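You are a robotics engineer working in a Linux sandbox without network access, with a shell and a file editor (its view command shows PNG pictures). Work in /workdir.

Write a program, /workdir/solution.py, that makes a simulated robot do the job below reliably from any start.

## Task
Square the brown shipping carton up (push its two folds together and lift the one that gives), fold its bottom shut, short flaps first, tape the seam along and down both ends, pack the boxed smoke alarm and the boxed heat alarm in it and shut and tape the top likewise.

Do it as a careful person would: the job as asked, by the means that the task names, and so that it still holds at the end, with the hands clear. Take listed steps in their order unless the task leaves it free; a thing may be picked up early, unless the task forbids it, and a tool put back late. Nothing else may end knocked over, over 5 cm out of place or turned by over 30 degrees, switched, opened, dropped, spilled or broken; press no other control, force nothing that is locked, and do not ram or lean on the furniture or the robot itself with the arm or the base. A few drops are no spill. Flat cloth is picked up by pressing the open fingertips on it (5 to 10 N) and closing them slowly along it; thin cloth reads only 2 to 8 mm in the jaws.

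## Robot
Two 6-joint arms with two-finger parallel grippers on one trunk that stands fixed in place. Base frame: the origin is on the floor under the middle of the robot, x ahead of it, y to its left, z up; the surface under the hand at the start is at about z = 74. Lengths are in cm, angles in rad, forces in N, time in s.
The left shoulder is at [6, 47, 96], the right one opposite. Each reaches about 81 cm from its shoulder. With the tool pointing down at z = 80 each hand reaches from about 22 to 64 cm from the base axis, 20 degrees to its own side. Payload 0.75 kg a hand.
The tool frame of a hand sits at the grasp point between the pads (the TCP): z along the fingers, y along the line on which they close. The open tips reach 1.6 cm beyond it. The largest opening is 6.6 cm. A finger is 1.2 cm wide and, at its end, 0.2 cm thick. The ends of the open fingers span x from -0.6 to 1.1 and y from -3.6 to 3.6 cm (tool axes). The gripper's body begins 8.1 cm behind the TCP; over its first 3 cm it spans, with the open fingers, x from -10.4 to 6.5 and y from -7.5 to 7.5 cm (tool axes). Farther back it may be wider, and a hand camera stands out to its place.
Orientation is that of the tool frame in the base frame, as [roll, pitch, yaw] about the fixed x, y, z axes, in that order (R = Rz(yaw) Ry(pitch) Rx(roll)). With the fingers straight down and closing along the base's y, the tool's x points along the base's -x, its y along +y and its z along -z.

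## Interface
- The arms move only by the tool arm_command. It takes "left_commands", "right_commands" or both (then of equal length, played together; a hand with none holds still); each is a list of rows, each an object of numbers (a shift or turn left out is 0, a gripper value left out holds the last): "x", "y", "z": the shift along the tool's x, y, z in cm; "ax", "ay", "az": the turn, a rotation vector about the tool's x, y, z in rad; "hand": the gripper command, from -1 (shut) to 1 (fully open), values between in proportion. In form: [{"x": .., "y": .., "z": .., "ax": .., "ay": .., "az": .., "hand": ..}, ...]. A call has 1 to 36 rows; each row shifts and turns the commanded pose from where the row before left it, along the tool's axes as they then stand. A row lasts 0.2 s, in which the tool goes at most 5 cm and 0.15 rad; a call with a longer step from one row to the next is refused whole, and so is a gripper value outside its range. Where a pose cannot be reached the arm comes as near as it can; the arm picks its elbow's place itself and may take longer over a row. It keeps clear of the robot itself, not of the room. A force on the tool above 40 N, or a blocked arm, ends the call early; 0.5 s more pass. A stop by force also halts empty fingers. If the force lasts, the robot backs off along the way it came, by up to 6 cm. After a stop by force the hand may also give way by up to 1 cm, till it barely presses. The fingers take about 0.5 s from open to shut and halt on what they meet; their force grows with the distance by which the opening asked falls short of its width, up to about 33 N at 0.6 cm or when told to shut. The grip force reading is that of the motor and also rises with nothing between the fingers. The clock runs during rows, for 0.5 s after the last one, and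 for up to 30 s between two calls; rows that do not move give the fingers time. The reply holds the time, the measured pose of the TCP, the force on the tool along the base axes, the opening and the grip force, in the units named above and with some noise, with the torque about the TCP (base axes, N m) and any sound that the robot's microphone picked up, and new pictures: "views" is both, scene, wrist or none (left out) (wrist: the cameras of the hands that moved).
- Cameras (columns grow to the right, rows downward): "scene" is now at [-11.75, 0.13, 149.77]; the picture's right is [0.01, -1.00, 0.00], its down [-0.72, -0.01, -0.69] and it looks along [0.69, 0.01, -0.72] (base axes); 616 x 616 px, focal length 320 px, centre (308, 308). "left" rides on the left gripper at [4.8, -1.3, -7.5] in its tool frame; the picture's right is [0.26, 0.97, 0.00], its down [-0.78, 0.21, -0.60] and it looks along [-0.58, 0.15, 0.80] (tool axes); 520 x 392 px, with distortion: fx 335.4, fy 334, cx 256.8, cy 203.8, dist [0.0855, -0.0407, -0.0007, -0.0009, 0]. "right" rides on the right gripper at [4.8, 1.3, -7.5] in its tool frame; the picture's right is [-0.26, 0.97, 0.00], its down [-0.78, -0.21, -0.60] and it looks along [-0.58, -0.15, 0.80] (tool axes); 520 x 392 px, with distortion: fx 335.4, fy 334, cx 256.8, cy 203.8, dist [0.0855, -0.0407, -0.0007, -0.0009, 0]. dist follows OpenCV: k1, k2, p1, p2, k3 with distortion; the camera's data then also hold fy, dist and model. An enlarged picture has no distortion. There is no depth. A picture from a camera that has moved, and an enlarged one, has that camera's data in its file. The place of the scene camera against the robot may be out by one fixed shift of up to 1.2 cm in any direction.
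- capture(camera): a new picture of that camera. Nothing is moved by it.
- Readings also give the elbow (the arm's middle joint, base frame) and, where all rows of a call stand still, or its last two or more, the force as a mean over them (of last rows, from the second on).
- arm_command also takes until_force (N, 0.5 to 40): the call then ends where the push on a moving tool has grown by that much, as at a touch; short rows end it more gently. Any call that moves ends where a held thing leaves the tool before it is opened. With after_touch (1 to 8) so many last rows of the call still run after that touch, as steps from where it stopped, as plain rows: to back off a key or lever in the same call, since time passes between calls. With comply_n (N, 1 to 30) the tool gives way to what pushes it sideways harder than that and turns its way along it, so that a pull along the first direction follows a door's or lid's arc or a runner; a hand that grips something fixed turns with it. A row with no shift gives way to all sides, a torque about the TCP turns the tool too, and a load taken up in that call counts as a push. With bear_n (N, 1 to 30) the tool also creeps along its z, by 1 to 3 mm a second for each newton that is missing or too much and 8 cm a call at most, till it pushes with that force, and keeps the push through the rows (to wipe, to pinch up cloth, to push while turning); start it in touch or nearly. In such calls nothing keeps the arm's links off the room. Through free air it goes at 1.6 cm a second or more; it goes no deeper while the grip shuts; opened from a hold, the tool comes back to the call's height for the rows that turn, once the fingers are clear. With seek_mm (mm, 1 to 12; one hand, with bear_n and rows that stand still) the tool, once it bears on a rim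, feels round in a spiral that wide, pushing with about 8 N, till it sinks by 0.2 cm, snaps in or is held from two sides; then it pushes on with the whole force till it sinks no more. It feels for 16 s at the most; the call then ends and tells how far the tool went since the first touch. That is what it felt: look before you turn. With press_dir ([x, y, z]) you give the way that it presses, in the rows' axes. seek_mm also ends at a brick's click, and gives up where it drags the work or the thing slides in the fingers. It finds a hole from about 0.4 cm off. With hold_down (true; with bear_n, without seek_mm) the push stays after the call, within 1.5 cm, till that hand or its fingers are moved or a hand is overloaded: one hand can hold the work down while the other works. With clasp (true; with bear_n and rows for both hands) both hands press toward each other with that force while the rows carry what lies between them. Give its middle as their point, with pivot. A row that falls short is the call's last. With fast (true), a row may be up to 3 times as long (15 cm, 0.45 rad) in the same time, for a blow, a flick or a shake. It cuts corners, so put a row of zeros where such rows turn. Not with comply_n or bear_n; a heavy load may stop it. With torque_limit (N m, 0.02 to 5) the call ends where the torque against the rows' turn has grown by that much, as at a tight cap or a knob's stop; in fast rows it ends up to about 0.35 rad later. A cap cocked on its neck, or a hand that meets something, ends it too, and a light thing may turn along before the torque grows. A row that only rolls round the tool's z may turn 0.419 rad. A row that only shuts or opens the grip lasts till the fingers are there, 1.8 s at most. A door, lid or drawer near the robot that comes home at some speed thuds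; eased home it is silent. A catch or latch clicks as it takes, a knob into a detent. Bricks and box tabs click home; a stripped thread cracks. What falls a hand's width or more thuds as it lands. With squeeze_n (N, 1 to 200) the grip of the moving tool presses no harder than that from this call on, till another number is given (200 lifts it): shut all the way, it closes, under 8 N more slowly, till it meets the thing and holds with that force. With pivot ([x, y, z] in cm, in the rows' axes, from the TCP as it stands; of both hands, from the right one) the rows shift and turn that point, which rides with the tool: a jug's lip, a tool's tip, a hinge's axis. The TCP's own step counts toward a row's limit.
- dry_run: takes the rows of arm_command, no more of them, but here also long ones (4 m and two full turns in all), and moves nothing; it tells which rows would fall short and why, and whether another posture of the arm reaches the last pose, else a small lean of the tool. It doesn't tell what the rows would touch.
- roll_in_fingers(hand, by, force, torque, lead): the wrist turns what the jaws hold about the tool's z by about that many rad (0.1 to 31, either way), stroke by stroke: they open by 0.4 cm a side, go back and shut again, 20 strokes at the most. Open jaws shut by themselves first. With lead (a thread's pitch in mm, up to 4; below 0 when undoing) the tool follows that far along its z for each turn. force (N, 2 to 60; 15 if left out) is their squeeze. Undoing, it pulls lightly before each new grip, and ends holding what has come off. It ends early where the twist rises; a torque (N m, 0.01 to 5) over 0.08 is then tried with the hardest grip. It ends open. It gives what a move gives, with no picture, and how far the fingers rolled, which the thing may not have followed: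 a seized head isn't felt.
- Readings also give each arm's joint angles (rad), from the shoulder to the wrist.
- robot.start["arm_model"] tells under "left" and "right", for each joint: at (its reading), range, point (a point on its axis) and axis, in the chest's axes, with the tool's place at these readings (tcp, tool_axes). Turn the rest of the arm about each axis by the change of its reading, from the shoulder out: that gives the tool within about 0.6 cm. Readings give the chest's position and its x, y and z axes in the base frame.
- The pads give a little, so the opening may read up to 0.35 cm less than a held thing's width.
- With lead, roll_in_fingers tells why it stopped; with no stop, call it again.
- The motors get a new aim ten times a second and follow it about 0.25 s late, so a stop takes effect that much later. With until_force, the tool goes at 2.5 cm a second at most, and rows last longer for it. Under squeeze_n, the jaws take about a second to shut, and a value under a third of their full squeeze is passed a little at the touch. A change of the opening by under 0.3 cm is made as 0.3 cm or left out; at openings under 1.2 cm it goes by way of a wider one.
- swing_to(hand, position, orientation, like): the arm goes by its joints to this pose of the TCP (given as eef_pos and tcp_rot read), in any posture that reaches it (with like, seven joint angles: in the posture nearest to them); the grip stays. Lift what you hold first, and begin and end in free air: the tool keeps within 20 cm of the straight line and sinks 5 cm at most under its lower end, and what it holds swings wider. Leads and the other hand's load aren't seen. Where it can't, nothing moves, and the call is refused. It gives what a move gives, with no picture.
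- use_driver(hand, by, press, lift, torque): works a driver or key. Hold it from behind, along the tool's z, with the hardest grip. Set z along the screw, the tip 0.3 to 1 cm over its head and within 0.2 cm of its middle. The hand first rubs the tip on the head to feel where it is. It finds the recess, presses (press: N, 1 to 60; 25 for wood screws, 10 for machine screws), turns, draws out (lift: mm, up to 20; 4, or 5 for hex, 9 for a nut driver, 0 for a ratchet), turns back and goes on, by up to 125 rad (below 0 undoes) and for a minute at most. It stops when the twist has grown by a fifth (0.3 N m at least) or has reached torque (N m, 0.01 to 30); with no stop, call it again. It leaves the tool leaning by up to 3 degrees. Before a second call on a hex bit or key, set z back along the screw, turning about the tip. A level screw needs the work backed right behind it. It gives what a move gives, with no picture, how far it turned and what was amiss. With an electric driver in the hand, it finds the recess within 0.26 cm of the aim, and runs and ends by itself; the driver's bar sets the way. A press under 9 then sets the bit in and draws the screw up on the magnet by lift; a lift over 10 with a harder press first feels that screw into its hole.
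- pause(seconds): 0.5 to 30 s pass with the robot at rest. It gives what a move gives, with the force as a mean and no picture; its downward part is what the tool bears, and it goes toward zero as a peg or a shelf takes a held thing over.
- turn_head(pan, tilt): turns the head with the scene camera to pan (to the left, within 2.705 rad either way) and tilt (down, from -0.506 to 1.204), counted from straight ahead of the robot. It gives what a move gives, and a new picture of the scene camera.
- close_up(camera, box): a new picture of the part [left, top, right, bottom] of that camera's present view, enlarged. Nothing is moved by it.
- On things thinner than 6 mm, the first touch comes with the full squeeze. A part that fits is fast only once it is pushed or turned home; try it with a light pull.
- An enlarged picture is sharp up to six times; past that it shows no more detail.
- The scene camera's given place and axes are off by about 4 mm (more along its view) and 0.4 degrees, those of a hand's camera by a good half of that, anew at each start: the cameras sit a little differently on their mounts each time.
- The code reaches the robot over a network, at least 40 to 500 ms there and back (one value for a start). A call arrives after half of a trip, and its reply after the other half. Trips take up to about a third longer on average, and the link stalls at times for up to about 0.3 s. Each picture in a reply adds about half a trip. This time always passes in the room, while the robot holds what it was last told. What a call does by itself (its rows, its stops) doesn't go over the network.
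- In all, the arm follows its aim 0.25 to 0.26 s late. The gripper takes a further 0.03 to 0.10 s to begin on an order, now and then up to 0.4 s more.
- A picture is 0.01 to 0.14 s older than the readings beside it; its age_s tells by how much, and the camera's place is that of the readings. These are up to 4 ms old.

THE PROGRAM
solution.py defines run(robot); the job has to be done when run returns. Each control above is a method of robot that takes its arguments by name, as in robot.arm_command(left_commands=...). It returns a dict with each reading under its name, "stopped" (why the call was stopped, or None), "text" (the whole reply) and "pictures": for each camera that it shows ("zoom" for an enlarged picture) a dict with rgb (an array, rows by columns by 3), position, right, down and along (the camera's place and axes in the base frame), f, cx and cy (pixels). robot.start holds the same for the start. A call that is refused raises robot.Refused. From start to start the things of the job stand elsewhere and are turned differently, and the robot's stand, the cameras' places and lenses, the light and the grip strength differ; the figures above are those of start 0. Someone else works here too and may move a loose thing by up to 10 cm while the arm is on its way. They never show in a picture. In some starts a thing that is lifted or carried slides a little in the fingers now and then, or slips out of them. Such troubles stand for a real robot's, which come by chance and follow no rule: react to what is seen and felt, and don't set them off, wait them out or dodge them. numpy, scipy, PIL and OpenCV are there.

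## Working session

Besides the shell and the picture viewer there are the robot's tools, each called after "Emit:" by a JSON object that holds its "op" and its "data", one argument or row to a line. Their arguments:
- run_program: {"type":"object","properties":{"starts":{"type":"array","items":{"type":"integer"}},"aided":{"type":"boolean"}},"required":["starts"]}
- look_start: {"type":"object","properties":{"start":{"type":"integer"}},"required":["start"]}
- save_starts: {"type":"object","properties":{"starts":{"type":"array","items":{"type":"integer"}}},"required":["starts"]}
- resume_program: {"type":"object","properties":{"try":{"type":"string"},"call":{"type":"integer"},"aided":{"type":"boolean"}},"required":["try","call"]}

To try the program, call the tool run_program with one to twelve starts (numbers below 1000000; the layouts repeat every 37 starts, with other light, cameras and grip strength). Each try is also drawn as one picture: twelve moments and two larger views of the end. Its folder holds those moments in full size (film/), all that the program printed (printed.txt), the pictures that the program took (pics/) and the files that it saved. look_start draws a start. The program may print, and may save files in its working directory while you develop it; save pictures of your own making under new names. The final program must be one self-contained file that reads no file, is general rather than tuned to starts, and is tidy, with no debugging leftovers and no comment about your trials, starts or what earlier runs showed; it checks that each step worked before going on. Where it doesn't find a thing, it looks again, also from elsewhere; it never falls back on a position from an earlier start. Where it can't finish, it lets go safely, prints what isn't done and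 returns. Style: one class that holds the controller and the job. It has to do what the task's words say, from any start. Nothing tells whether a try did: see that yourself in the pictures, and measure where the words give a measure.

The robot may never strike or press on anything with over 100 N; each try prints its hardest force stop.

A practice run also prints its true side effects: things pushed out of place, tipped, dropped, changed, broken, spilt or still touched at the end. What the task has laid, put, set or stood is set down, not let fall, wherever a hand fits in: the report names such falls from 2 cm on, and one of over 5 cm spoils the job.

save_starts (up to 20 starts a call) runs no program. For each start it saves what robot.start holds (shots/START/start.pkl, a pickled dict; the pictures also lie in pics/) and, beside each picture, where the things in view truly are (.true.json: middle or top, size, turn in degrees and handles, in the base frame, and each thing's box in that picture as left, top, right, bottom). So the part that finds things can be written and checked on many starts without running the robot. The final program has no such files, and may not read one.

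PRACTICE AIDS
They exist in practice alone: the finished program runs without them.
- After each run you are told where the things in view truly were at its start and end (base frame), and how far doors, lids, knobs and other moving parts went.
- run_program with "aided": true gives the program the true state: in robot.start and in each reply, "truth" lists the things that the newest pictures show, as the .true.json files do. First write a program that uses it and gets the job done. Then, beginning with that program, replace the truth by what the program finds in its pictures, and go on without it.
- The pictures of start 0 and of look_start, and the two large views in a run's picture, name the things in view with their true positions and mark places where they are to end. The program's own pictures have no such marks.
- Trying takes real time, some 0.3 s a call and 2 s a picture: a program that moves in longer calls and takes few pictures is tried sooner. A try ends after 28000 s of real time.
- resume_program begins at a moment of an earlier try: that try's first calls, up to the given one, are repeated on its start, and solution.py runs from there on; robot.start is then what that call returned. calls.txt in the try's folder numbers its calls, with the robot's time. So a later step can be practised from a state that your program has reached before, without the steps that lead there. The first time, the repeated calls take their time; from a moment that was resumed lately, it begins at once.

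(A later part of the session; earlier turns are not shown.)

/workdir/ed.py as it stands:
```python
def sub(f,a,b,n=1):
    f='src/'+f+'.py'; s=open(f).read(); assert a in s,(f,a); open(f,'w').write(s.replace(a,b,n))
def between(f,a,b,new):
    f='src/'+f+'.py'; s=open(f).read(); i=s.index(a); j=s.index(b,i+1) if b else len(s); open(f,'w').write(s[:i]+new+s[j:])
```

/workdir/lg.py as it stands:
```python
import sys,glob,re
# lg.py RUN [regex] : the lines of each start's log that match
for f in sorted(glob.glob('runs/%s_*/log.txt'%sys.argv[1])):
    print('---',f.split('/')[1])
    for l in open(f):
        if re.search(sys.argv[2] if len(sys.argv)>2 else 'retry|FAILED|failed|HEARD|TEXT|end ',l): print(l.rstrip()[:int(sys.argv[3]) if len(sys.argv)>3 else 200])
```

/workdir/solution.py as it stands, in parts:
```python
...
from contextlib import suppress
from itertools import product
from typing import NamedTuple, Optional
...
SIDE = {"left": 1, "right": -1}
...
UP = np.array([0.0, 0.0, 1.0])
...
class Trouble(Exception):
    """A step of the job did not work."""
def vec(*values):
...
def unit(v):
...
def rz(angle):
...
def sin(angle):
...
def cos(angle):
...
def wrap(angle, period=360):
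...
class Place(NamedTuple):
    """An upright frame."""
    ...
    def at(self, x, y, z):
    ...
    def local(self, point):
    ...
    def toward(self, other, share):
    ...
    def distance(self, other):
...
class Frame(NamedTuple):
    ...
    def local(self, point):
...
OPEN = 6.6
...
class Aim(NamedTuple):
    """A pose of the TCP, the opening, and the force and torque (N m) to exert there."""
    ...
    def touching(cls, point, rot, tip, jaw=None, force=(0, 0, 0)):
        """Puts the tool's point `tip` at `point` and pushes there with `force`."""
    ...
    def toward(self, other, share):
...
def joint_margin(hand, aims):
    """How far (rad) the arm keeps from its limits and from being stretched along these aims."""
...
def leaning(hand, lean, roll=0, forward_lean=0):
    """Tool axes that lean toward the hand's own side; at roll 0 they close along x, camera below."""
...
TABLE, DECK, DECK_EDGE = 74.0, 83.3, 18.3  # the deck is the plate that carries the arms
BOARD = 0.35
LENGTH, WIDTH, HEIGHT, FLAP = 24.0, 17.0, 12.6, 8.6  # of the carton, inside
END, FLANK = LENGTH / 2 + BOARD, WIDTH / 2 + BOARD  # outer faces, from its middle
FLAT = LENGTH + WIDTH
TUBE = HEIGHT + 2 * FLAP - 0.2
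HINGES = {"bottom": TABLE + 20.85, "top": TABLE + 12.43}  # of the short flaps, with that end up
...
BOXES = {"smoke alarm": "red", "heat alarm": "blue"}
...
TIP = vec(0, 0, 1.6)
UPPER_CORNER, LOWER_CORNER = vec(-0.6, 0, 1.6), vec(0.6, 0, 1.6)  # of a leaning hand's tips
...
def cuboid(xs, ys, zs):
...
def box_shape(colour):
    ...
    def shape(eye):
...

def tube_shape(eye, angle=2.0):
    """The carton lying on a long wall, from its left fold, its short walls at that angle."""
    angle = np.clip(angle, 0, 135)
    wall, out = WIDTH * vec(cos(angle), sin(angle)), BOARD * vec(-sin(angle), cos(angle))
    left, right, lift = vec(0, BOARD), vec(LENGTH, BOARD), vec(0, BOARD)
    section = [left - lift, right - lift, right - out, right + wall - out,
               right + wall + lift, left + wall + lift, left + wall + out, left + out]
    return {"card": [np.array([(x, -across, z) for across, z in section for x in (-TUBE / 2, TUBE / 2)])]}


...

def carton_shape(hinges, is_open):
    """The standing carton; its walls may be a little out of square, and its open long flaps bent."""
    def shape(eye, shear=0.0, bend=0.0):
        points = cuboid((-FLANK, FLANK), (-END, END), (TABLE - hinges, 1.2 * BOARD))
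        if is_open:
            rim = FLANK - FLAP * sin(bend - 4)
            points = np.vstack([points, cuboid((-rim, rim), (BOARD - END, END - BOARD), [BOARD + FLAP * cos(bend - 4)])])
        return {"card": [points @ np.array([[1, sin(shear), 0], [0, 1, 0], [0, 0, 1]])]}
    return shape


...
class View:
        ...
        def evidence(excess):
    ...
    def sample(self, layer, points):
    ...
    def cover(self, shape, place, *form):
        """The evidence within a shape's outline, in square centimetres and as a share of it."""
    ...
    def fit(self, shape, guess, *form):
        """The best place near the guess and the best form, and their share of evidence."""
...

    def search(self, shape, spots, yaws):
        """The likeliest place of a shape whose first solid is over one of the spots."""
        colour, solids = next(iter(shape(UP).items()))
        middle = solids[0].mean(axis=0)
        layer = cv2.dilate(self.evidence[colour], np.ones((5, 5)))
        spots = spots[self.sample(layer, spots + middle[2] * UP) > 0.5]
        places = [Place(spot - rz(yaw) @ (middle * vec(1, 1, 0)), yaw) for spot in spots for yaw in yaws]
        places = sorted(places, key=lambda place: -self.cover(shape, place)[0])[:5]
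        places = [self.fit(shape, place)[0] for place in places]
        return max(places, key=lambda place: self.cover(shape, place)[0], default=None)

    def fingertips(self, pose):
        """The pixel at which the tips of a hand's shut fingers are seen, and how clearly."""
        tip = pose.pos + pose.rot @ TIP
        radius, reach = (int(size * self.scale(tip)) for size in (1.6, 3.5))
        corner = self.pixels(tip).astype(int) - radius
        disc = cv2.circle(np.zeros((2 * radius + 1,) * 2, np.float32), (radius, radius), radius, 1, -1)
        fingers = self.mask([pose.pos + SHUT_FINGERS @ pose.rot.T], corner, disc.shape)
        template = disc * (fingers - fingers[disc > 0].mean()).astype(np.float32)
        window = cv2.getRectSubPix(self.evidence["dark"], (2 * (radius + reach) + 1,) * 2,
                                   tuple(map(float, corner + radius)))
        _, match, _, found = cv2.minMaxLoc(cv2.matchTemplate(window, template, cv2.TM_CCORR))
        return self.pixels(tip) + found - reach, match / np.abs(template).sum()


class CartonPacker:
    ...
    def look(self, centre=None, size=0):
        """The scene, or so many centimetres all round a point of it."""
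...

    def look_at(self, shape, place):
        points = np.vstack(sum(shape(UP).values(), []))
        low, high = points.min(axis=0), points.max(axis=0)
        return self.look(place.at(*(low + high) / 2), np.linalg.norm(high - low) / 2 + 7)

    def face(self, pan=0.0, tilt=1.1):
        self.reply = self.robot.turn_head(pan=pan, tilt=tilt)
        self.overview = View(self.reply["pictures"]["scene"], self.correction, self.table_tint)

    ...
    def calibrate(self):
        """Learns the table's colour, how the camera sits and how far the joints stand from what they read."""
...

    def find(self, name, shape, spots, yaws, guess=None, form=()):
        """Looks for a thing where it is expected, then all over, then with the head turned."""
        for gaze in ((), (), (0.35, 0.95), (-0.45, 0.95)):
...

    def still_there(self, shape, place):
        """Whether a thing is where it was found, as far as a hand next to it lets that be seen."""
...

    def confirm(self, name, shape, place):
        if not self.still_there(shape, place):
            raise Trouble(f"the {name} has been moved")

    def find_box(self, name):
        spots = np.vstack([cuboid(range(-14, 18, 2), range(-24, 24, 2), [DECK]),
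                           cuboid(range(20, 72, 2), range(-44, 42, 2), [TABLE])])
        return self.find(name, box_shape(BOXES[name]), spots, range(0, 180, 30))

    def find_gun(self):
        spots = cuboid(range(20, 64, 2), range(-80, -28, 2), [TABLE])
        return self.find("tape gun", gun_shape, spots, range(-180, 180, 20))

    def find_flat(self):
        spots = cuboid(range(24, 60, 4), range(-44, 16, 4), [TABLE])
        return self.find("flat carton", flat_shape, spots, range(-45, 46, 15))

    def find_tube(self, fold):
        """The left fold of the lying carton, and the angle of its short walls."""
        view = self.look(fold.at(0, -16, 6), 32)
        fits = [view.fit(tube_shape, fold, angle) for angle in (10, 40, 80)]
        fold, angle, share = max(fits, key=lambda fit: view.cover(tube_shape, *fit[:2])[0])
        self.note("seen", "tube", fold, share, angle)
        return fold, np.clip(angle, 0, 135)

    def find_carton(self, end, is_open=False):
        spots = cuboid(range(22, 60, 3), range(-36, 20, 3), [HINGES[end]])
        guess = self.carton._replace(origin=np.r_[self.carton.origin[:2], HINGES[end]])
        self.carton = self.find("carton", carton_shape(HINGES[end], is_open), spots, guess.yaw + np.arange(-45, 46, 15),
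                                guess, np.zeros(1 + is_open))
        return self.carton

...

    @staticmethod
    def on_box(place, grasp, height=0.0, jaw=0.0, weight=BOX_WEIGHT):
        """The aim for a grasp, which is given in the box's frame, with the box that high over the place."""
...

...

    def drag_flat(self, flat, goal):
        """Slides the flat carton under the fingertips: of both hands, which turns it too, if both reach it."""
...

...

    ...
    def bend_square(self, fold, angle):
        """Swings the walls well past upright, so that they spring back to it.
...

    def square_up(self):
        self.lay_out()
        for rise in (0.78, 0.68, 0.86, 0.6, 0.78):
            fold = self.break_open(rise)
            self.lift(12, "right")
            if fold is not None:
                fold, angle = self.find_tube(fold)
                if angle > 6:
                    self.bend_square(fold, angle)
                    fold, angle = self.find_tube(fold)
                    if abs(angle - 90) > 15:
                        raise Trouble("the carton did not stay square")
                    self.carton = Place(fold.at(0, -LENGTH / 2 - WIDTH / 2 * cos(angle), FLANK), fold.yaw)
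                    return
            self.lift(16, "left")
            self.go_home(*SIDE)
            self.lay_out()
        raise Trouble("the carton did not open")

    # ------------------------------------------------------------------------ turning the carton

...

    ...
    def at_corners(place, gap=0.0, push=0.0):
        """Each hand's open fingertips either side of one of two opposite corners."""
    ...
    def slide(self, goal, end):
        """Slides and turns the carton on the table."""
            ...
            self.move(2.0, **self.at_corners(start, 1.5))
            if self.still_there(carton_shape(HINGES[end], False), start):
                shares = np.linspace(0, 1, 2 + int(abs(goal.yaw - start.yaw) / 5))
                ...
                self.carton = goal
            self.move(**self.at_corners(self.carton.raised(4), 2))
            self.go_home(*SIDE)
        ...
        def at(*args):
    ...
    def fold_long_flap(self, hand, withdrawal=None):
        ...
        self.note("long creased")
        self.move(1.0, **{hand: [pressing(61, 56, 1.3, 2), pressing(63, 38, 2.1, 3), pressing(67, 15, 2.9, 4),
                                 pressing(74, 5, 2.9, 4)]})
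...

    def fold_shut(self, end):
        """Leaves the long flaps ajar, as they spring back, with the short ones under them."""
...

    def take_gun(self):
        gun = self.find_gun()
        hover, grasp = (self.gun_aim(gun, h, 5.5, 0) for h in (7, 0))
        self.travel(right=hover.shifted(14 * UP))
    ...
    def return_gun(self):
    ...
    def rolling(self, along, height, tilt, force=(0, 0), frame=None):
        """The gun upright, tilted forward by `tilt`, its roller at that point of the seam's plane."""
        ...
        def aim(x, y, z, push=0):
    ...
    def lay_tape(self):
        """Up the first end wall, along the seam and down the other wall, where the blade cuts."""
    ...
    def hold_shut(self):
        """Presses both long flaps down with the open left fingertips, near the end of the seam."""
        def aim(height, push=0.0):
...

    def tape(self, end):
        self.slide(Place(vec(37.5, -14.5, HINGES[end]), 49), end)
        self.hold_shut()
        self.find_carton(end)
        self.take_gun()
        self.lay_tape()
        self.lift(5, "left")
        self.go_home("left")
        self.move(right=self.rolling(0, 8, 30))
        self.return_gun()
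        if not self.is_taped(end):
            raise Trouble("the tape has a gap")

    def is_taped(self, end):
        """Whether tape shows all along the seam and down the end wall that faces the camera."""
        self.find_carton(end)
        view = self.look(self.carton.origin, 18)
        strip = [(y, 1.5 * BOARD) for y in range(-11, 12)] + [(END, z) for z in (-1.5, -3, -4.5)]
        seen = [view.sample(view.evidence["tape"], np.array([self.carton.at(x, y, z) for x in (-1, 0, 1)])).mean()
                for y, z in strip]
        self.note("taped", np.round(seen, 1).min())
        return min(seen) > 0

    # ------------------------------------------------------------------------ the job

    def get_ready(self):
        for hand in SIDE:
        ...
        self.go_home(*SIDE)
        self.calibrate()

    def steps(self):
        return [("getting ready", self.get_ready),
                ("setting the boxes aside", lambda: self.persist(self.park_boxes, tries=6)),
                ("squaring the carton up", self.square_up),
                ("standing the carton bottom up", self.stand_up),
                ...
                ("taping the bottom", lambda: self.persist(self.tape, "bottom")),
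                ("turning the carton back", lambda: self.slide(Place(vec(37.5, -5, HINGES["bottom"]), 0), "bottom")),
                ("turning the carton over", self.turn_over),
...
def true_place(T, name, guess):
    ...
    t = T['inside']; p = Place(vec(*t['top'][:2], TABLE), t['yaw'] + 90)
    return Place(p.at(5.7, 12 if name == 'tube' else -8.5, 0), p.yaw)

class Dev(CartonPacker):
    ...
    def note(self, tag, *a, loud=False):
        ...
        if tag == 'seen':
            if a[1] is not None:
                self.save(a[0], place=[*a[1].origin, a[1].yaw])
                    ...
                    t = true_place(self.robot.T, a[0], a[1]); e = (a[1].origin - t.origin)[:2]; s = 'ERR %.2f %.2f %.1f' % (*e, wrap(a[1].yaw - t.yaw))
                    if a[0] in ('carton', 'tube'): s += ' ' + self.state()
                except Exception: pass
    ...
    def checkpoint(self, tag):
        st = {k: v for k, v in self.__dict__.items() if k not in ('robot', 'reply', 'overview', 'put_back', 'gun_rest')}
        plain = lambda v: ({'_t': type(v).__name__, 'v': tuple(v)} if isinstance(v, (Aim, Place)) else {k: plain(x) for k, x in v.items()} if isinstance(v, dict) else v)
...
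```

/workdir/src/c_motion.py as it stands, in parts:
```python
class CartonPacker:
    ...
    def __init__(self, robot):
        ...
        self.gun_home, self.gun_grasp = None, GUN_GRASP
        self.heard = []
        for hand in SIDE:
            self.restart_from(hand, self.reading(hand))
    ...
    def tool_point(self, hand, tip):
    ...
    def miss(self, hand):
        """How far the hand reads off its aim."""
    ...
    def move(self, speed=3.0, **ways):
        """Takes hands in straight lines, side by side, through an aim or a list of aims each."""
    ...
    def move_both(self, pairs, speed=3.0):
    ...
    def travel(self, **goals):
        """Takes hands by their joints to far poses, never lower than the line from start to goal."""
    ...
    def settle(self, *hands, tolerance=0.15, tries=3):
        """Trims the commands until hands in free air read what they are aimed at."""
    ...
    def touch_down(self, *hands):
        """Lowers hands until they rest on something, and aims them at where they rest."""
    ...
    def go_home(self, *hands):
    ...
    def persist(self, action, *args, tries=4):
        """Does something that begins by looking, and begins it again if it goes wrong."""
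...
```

View /workdir/m.png

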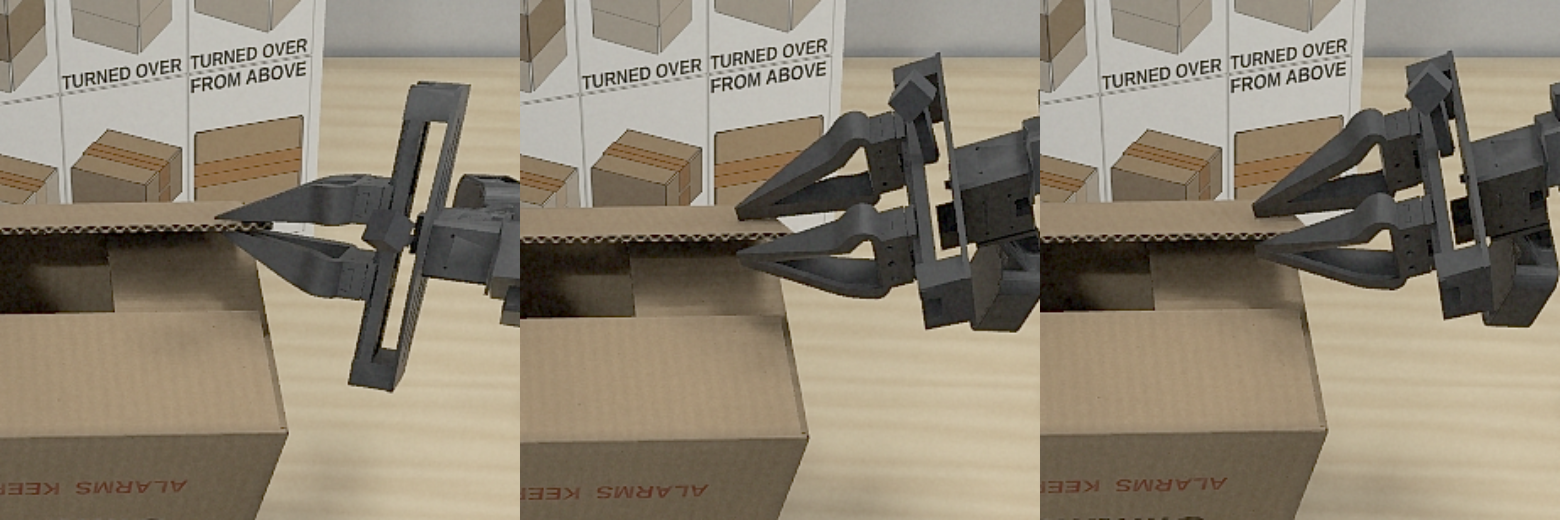

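```bash
cd /workdir; for s in 0 8; do echo "-- $s"; sed -n '/taping the bottom/,$p' runs/098_start$s/log.txt | grep -E "seen (carton|tape)|==|gun held|taped|retry" | cut -c1-78; done; sed -n '222,227p' runs/098_start0/calls.txt
```

```text
-- 0
== 168 t=293 5 taping the bottom
169 seen carton (37.9 -6.1 94.8|-3) 0.95  ERR 0.13 0.09 0.7 | (37.8 -6.2 88.9|
178 seen carton (38.6 -14.7 94.8|51) 0.92  ERR 0.66 -0.16 1.7 | (37.9 -14.6 88
181 seen carton (38.0 -14.2 94.8|49) 0.67  ERR 0.20 0.36 0.4 | (37.8 -14.6 88.
183 seen tape gun (42.5 -53.2 74.0|6) 0.91  ERR 0.10 0.62 0.5
198 gun held [-4.66 -1.69  3.02] [ 0.   -5.63 -0.  ] 0.47  
227 retry tape a thing slipped out of the fingers thud | (37.8 -14.7 88.9|49) 
239 seen carton (38.1 -14.4 94.8|50) 0.95  ERR 0.26 0.22 0.8 | (37.8 -14.6 88.
242 seen carton (38.1 -14.5 94.8|49) 0.67  ERR 0.30 0.42 -0.0 | (37.8 -14.9 88
244 seen tape gun (45.0 -58.6 74.0|33) 0.94  ERR 0.11 0.61 0.9
259 gun held [-4.49 -1.69  3.07] [-0.   -2.51  0.  ] 0.50  
306 seen carton (38.2 -14.7 94.8|50) 0.95  ERR 0.29 0.29 0.1 | (38.0 -14.9 88.
307 taped 1.00  
== 307 t=567 6 turning the carton back
308 seen carton (38.2 -14.6 94.8|50) 0.95  ERR 0.24 0.37 -0.1 | (38.0 -14.9 88
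317 seen carton (37.6 -5.5 94.8|7) 0.95  ERR 0.02 0.27 2.1 | (37.5 -5.7 88.9|5
326 seen carton (37.5 -5.5 94.8|4) 0.94  ERR -0.11 0.22 0.8 | (37.7 -5.7 88.9|
== 326 t=599 7 turning the carton over
327 seen carton (37.6 -5.5 94.8|4) 0.94  ERR -0.09 0.23 1.1 | (37.7 -5.7 88.9|
== 340 t=644 8 packing the alarms
341 seen carton (38.1 -5.1 86.4|0) 0.93  ERR 0.00 0.16 1.1 | (38.1 -5.2 80.5|-
355 seen carton (38.4 -4.8 86.4|-2) 0.90  ERR 0.02 0.34 0.6 | (38.4 -5.1 80.5|
378 seen carton (38.5 -4.8 86.4|-2) 0.76  ERR 0.04 0.39 0.8 | (38.4 -5.1 80.5|
== 400 t=734 9 folding the top shut
401 seen carton (38.5 -5.0 86.4|-1) 0.80  ERR 0.05 0.19 0.8 | (38.4 -5.1 80.5|
== 430 t=804 10 taping the top
431 seen carton (38.5 -5.3 86.4|-3) 0.91  ERR -0.05 0.15 0.7 | (38.5 -5.4 80.5
440 seen carton (38.3 -14.7 86.4|50) 0.90  ERR 0.10 0.15 1.4 | (38.1 -14.8 80.
443 seen carton (38.0 -14.3 86.4|49) 0.57  ERR -0.15 0.48 0.2 | (38.1 -14.8 80
445 seen tape gun (43.0 -53.3 74.0|2) 0.91  ERR 0.14 0.66 0.7
458 gun held [-4.66 -1.69  2.99] [ 0.   -3.64 -0.  ] 0.47  
505 seen carton (38.0 -14.3 86.4|50) 0.95  ERR -0.14 0.42 0.9 | (38.1 -14.8 80
506 taped 1.00  
== 506 t=954 100 end
-- 8
== 188 t=330 5 taping the bottom
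189 seen carton (38.3 -5.6 94.8|0) 0.97  ERR 0.48 -0.18 2.1 | (37.8 -5.5 88.9|
198 seen carton (38.3 -14.8 94.8|49) 0.94  ERR 0.56 -0.27 1.0 | (37.8 -14.6 88
201 seen carton (38.3 -14.9 94.8|48) 0.73  ERR 0.66 -0.21 0.5 | (37.7 -14.7 88
203 seen tape gun (41.8 -53.6 74.0|5) 0.93  ERR -0.59 0.25 0.2
216 gun held [-4.64 -1.69  2.97] [ 0.   -1.78 -0.  ] 0.52  
254 seen carton (38.6 -15.2 94.8|50) 0.95  ERR 0.98 -0.57 1.9 | (37.6 -14.7 88
255 taped 0.30  
== 255 t=471 6 turning the carton back
256 seen carton (38.7 -15.3 94.8|50) 0.95  ERR 1.06 -0.64 2.2 | (37.6 -14.7 88
265 seen carton (37.7 -3.9 94.8|-3) 0.96  ERR -0.03 -0.00 0.2 | (37.7 -3.9 88.
== 265 t=490 7 turning the carton over
266 seen carton (37.7 -3.9 94.8|-3) 0.96  ERR 0.01 -0.01 -0.0 | (37.7 -3.9 88.
== 279 t=535 8 packing the alarms
280 seen carton (38.0 -5.3 86.4|1) 0.93  ERR 0.07 -0.15 -0.1 | (37.9 -5.1 80.5
294 seen carton (38.3 -5.2 86.4|1) 0.92  ERR 0.04 -0.25 -0.3 | (38.2 -5.0 80.5
313 seen carton (38.3 -5.2 86.4|1) 0.80  ERR 0.07 -0.24 -0.2 | (38.2 -5.0 80.5
== 335 t=622 9 folding the top shut
336 seen carton (38.3 -5.3 86.4|1) 0.82  ERR 0.06 -0.36 -0.2 | (38.2 -5.0 80.5
== 365 t=693 10 taping the top
366 seen carton (38.4 -5.2 86.4|1) 0.94  ERR 0.02 -0.04 -0.4 | (38.4 -5.2 80.5
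375 seen carton (37.7 -14.4 86.4|48) 0.90  ERR 0.09 -0.10 0.3 | (37.6 -14.3 80
378 seen carton (37.4 -14.1 86.4|47) 0.63  ERR -0.23 0.27 -0.5 | (37.6 -14.4 8
380 seen tape gun (42.1 -53.3 74.0|5) 0.93  ERR -0.55 0.32 0.3
393 gun held [-4.48 -1.69  3.19] [-0.   -2.22  0.  ] 0.52  
431 seen carton (37.4 -14.2 86.4|47) 0.96  ERR -0.22 0.17 -0.0 | (37.6 -14.4 8
432 taped 1.00  
== 432 t=834 100 end
222 400.8 s arm_command
223 402.7 s arm_command
224 410.5 s arm_command
225 412.9 s arm_command
226 415.0 s arm_command
227 415.0 s close_up
```

```bash
cd /workdir; sed -n '/gun held/,/retry/p' runs/098_start0/log.txt | head -34 | tail -12 | cut -c1-120; cat > /tmp/e.py <<'EOF'
import sys; sys.path.insert(0,'/workdir')
from ed import *
# ---- vision
between('b_vision','def tube_shape','def carton_shape','''def tube_shape(eye, angle):
    """The carton lying on a long wall, its short walls at that angle; flat, it has its middle at the origin."""
    angle = np.clip(angle, 0, 135)
    wall, out = WIDTH * vec(cos(angle), sin(angle)), BOARD * vec(-sin(angle), cos(angle))
    left, right, lift = vec(0, BOARD), vec(LENGTH, BOARD), vec(0, BOARD)
    section = [left - lift, right - lift, right - out, right + wall - out,
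               right + wall + lift, left + wall + lift, left + wall + out, left + out]
    return {"card": [np.array([(x, FLAT / 2 - across, z) for across, z in section for x in (-TUBE / 2, TUBE / 2)])]}


''')
between('b_vision','    def search(self','    def fingertips','''    def search(self, shape, spots, yaws, forms):
        """The likeliest place and form of a shape whose first solid is over one of the spots."""
        guesses = []
        for form in forms:
            colour, solids = next(iter(shape(UP, *form).items()))
            middle = solids[0].mean(axis=0)
            layer = cv2.dilate(self.evidence[colour], np.ones((5, 5)))
            guesses += [(Place(spot - rz(yaw) @ (middle * vec(1, 1, 0)), yaw), *form) for yaw in yaws
                        for spot in spots[self.sample(layer, spots + middle[2] * UP) > 0.5]]
        guesses = sorted(guesses, key=lambda guess: -self.cover(shape, *guess)[0])[:5]
        fits = [self.fit(shape, *guess)[:-1] for guess in guesses]
        return max(fits, key=lambda fit: self.cover(shape, *fit)[0], default=None)

''')
between('d_see','    def look_at(self','    def face','''    def look_at(self, shape, place, *form):
        points = np.vstack(sum(shape(UP, *form).values(), []))
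        low, high = points.min(axis=0), points.max(axis=0)
        return self.look(place.at(*(low + high) / 2), np.linalg.norm(high - low) / 2 + 7)

''')
between('d_see','    def find(self','    def still_there','''    def find(self, name, shape, spots, yaws, forms=((),), guess=None):
        """Looks for a thing where it is expected, then all over, then with the head turned; gives place and form."""
        for gaze in ((), (), (0.35, 0.95), (-0.45, 0.95)):
            if gaze:
                self.face(*gaze)
            guess = guess or self.look().search(shape, spots, yaws, forms)
            *found, share = self.look_at(shape, *guess).fit(shape, *guess) if guess else [0]
            if gaze:
                self.face()
            self.note("seen", name, *found[:1], share, *found[1:])
            if share > 0.3 and found[0].distance(guess[0]) < 5:
                return found
            guess = None
        raise Trouble(f"the {name} was not found")

''')
between('d_see','    def still_there',None,'''    def confirm(self, name, shape, place):
        """Checks that a thing is where it was found, as far as the hands next to it let that be seen."""
        view = self.look_at(shape, place)
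        best = view.fit(shape, place)[0]
        (area, share), (best_area, _) = view.cover(shape, place), view.cover(shape, best)
        self.note("still", place, best, area, best_area, share)
        if share < 0.05 or best_area > min(1.1 * area + 2, area + 25) and best.distance(place) > 0.5:
            raise Trouble(f"the {name} has been moved")

    def find_box(self, name):
        spots = np.vstack([cuboid(range(-14, 18, 2), range(-24, 24, 2), [DECK]),
                           cuboid(range(20, 72, 2), range(-44, 42, 2), [TABLE])])
        return self.find(name, box_shape(BOXES[name]), spots, range(0, 180, 30))[0]

    def find_gun(self):
        spots = cuboid(range(20, 64, 2), range(-80, -28, 2), [TABLE])
        return self.find("tape gun", gun_shape, spots, range(-180, 180, 20))[0]

    def find_tube(self, guess=None):
        """The place of the lying carton, and the angle of its short walls."""
        spots = cuboid(range(24, 60, 4), range(-44, 24, 4), [TABLE])
        tube, angle = self.find("lying carton", tube_shape, spots, range(-45, 46, 15), [[2], [25], [55], [88]], guess)
        return tube, np.clip(angle, 0, 135)

    def find_carton(self, end, is_open=False):
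        spots = cuboid(range(22, 60, 3), range(-36, 20, 3), [HINGES[end]])
        place, form = self.carton._replace(origin=np.r_[self.carton.origin[:2], HINGES[end]]), np.zeros(1 + is_open)
        self.carton = self.find("carton", carton_shape(HINGES[end], is_open), spots, place.yaw + np.arange(-45, 46, 15),
                                [form], (place, *form))[0]
        return self.carton
''')
sub('a_head','from itertools import product','from functools import partial\nfrom itertools import cycle, product')
sub('c_motion','        self.heard = []\n','        self.rises = cycle((0.78, 0.68, 0.86, 0.6))  # heights at which to try the right fold\n        self.heard = []\n') if 'self.heard = []' in open('src/c_motion.py').read() else sub('b_things','        self.heard = []\n','        self.rises = cycle((0.78, 0.68, 0.86, 0.6))  # heights at which to try the right fold\n        self.heard = []\n')
# ---- squaring
between('e_job','    def drag_flat','    @staticmethod\n    def astride','''    def drag_flat(self, flat, angle, goal):
        """Slides the flat carton under the fingertips: of both hands, which turns it too, if both reach it."""
        def pressing(hand, place, height=0.0, press=0.0):
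            drag = 0.4 * unit(goal.at(*spots[hand]) - flat.at(*spots[hand]) + 0.01)
            return Aim.touching(place.at(*spots[hand]) + height * UP, place.rot @ leaning(hand, 30), LOWER_CORNER,
                                OPEN, press * (drag - UP))

        spots = {"left": (-2, 10, 1.3), "right": (-2, -12, 1.3)}
        reaching = [hand for hand in SIDE if joint_margin(hand, [pressing(hand, flat, h) for h in (0, 14)]) > 0.1]
        if len(reaching) < 2:
            spots = {hand: (-2, -1, 1.3) for hand in reaching}
        self.travel(**{hand: pressing(hand, flat, 14) for hand in spots})
        self.move(**{hand: pressing(hand, flat, 2.5 + WIDTH * sin(angle)) for hand in spots})
        self.confirm("carton", partial(tube_shape, angle=angle), flat)
        self.move(0.5, **{hand: pressing(hand, flat, 0.5) for hand in spots})
        self.touch_down(*spots)
        level = {hand: self.aim[hand].pos[2] - pressing(hand, flat).pos[2] for hand in spots}
        self.move_both([{hand: pressing(hand, flat.toward(goal, share), level[hand], 9) for hand in spots}
                        for share in np.linspace(0, 1, 5)], 1.2)
        self.lift(16, *spots)
        self.go_home(*spots)

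    def lay_out(self):
        """Brings the carton, unless it is well open, to where both hands get at its folds."""
        goal = Place(vec(38, max(-12, self.find_gun().origin[1] + 37.5), TABLE), 0)
        for _ in range(7):
            tube, angle = self.find_tube()
            if angle > 35 or tube.distance(goal) < 2 + angle / 4 and abs(tube.yaw) < 5 + angle / 4:
                return tube, angle
            self.drag_flat(tube, angle, goal)
        raise Trouble("the flat carton could not be laid out")

    @staticmethod
    def at_fold(hand, fold, across, height, force=(0, 0, 0), lean=27):
        """Shut fingertips that far from the left fold and over the table."""
        return Aim.touching(fold.at(0, -across, height), fold.rot @ leaning(hand, lean), UPPER_CORNER, 0,
                            fold.rot @ vec(*force))

    def flank(self, tube, angle):
        """Stands the fingertips on the table beside both folds; gives the place of the left ones."""
        def both(height):
            return {"left": self.at_fold("left", fold, -0.8, height), "right": self.at_fold("right", fold, FLAT + 2, height)}

        fold = Place(tube.at(0, FLAT / 2, 0), tube.yaw)
        self.travel(**both(16))
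        self.move(2.0, **both(1.3))
        self.settle(*SIDE)
        self.confirm("carton", partial(tube_shape, angle=angle), tube)
        self.touch_down(*SIDE)
        return Place(fold.at(0, fold.local(self.tool_point("left", UPPER_CORNER))[1], 0), fold.yaw)

    def break_open(self, fold, rise):
        """Pushes the folds together and lifts the right one; the tip meets it `rise` over the table."""
        def both(press, right):
            return {"left": self.at_fold("left", fold, 0, stop, press), "right": self.at_fold("right", fold, *right)}

        def tip(hand):
            return fold.local(self.tool_point(hand, UPPER_CORNER))[2]

        def swung(angle, radius, push=0):
            return both((0, -push / 2, -5), (LENGTH + radius * cos(angle), level + BOARD + radius * sin(angle),
                                             (0, push, 0), min(45, 20 + 0.7 * angle)))

        stop, level = tip("left"), tip("right") - 1.2 * sin(27)
        height = level + rise
        for _ in range(4):
            self.move(0.6, right=[self.at_fold("right", fold, FLAT + gap, height) for gap in (3.2, 1.4)])
            error = tip("right") - level - rise
            self.note("q approach", error)
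            if abs(error) < 0.08:
                break
            height -= 0.8 * error
        self.move(0.6, right=self.at_fold("right", fold, FLAT, height, (0, 2, 0)))
        self.move(**both((0, -10, -6), (FLAT - 0.5, height, (0, 18, 0))))
        self.note("q pushed", stop, level, tip("left"), tip("right"))
        self.move(0.4, right=self.at_fold("right", fold, FLAT - 0.6, level + 3.2, (0, 18, 0)))
        self.move_both([swung(20, 17, 8), swung(35, 16.5), swung(50, 16.3), swung(60, 16.3)], 1.0)
        self.note("swung", fold.local(self.tool_point("right", UPPER_CORNER)))
        self.move(1.5, right=[self.at_fold("right", fold, LENGTH + r * cos(a), r * sin(a), lean=45)
                              for a, r in ((48, 17.5), (35, 17.5), (22, 17.8), (14, 19), (18, 22))])

''')
between('e_job','    def square_up','    # ------------------------------------------------------------------------ turning','''    def square_up(self):
        tube, angle = self.lay_out()
        if angle < 75:
            fold = self.flank(tube, angle)
            if angle < 6:
                self.break_open(fold, next(self.rises))
            self.lift(12, "right")
            tube, angle = self.find_tube((tube, angle + 8))
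            if angle < 6:
                raise Trouble("the carton did not open")
            self.bend_square(Place(tube.at(0, FLAT / 2, 0), tube.yaw), angle)
            tube, angle = self.find_tube((tube, 88))
        if abs(angle - 90) > 15:
            raise Trouble("the carton did not stay square")
        self.carton = Place(tube.at(0, WIDTH / 2 * (1 - cos(angle)), FLANK), tube.yaw)

''')
sub('e_job','self.square_up),','lambda: self.persist(self.square_up, tries=8)),')
between('e_job','            if self.still_there(carton_shape','            self.move(**self.at_corners(self.carton.raised','''            self.confirm("carton", carton_shape(HINGES[end], False), start)
            shares = np.linspace(0, 1, 2 + int(abs(goal.yaw - start.yaw) / 5))
            self.move(1.0, **self.at_corners(start))
            self.move_both([self.at_corners(start.toward(goal, share), 0, 3) for share in shares], 1.2)
            self.note("slide moved", *[goal.local(self.tool_point(hand, UPPER_CORNER)) for hand in SIDE])
            self.move_both([self.at_corners(goal), self.at_corners(goal, 1.5)], 1.0)
            self.carton = goal
''')
sub('e_job','lambda: self.slide(Place(vec(37.5, -5, HINGES["bottom"]), 0), "bottom")','lambda: self.persist(self.slide, Place(vec(37.5, -5, HINGES["bottom"]), 0), "bottom")')
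# ---- long flaps
between('e_job','        self.move(1.0, **{hand: [pressing(61','    def fold_shut','''        self.move(1.0, **{hand: [pressing(61, 56, 1.3, 2), pressing(63, 40, 2.4, 3), pressing(66, 20, 3.8, 4),
                                 pressing(74, 0, 4.4, 4)]})
        self.note("long", carton.local(self.tool_point(hand, TIP)))
        if withdrawal:
            self.move(1.5, right=withdrawal)
        self.move(0.7, **{hand: [pressing(82, -6, 4.4, 6), pressing(90, -10, 4.4, 8)]})
        self.move(0.4, **{hand: [pressing(90, -10, jaw, 8) for jaw in (3.4, 2.4, 1.3)]})
        self.note("long shut", carton.local(self.tool_point(hand, TIP)))
        if self.miss(hand)[2] > 1.2:
            raise Trouble("a long flap did not go down")

''')
# ---- taping
between('e_job','    def tape(self','    def is_taped','''    def tape(self, end):
        self.slide(Place(vec(37.5, -14.5, HINGES[end]), 49), end)
        if self.is_taped(end):
            return self.tidy_gun()
        self.hold_shut()
        self.find_carton(end)
        self.take_gun(self.find_gun())
        self.lay_tape()
        self.lift(5, "left")
        self.go_home("left")
        self.move(right=self.rolling(0, 8, 30))
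        self.return_gun()
        if not self.is_taped(end):
            raise Trouble("the tape has a gap")
        self.tidy_gun()

    def tidy_gun(self):
        for _ in range(3):
            gun = self.find_gun()
            if gun.distance(self.gun_home) < 3 and abs(wrap(gun.yaw - self.gun_home.yaw)) < 15:
                return
            self.take_gun(gun)
            self.return_gun()
        raise Trouble("the tape gun is not back in its place")

''')
sub('e_job','''    def take_gun(self):
        gun = self.find_gun()
''','''    def take_gun(self, gun):
''')
sub('e_job','''        self.calibrate()
''','''        self.calibrate()
        self.gun_home = self.find_gun()
''')
sub('z_dev',"return Place(p.at(5.7, 12 if name == 'tube' else -8.5, 0), p.yaw)","return Place(p.at(5.7, -8.5, 0), p.yaw)")
sub('z_dev',"if a[1] is not None:","if isinstance(a[1], Place):")
sub('z_dev',"('carton', 'tube')","('carton', 'lying carton')")
sub('z_dev',"'put_back', 'gun_rest')","'put_back', 'gun_rest', 'rises')")
EOF
python3 /tmp/e.py && python3 build.py notes=x && python3 -m pyflakes solution.py 2>&1 | head; grep -n "flat_shape\|find_flat\|still_there" solution.py
```

```text
266 roll [-14.   -1.5  -5. ] [0.06 0.11 0.04] rip 
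267 roll [-13.9   0.   -5. ] [ 0.01  0.   -0.23] rip 
268 roll [-13.9   0.5  -5. ] [0.43 0.5  0.64] rip 
269 roll [-13.9   1.   -5. ] [0.54 1.01 0.59]  
270 roll [-10.9   1.6  -5. ] [ 0.15 -0.07 -0.23] rip 
271 roll [-3.5  1.4 -5. ] [-0.02 -0.12 -0.02] rip 
271 on top  
276 roll [ 8.5  1.4 35. ] [ 0.14 -1.56  0.6 ] rip, rip, rip, rip 
277 roll [10.4  1.9 50. ] [-0.01 -1.01  0.19] rip 
278 roll [11.4  2.1 55. ] [-0.02 -1.08 -0.01] rip 
279 roll [11.9  2.1 55. ] [ 0.01 -1.13 -0.01]  
280 roll [12.4  2.1 55. ] [ 0.14 -1.18 -0.09]  
python3.13: No module named pyflakes
```

```bash
cd /workdir; sed -n '/^198 gun held/,/retry/p' runs/098_start0/log.txt | tail -9 | cut -c1-120
```

```text
216 roll [11.4  2.8 55. ] [ 0.28  1.06 -1.07]  
216 far edge  
217 roll [11.7  0.3 60. ] [0.58 0.29 0.53] rip 
218 roll [12.  -4.2 60. ] [ 0.75 -0.03  1.04] rip 
219 roll [12.  -4.2 48. ] [ 0.79 -0.22  0.74] snap 
220 roll [15.  6. 30.] [ 0.42 -0.12  0.63]  
  HEARD 226 heard: thud
  TEXT 226 stopped in row 5 (right hand): the held thing left the tool; the commanded pose is now the measured one
227 retry tape a thing slipped out of the fingers thud | (37.8 -14.7 88.9|49) wall - B - - 90 90 T - - 1 -
```

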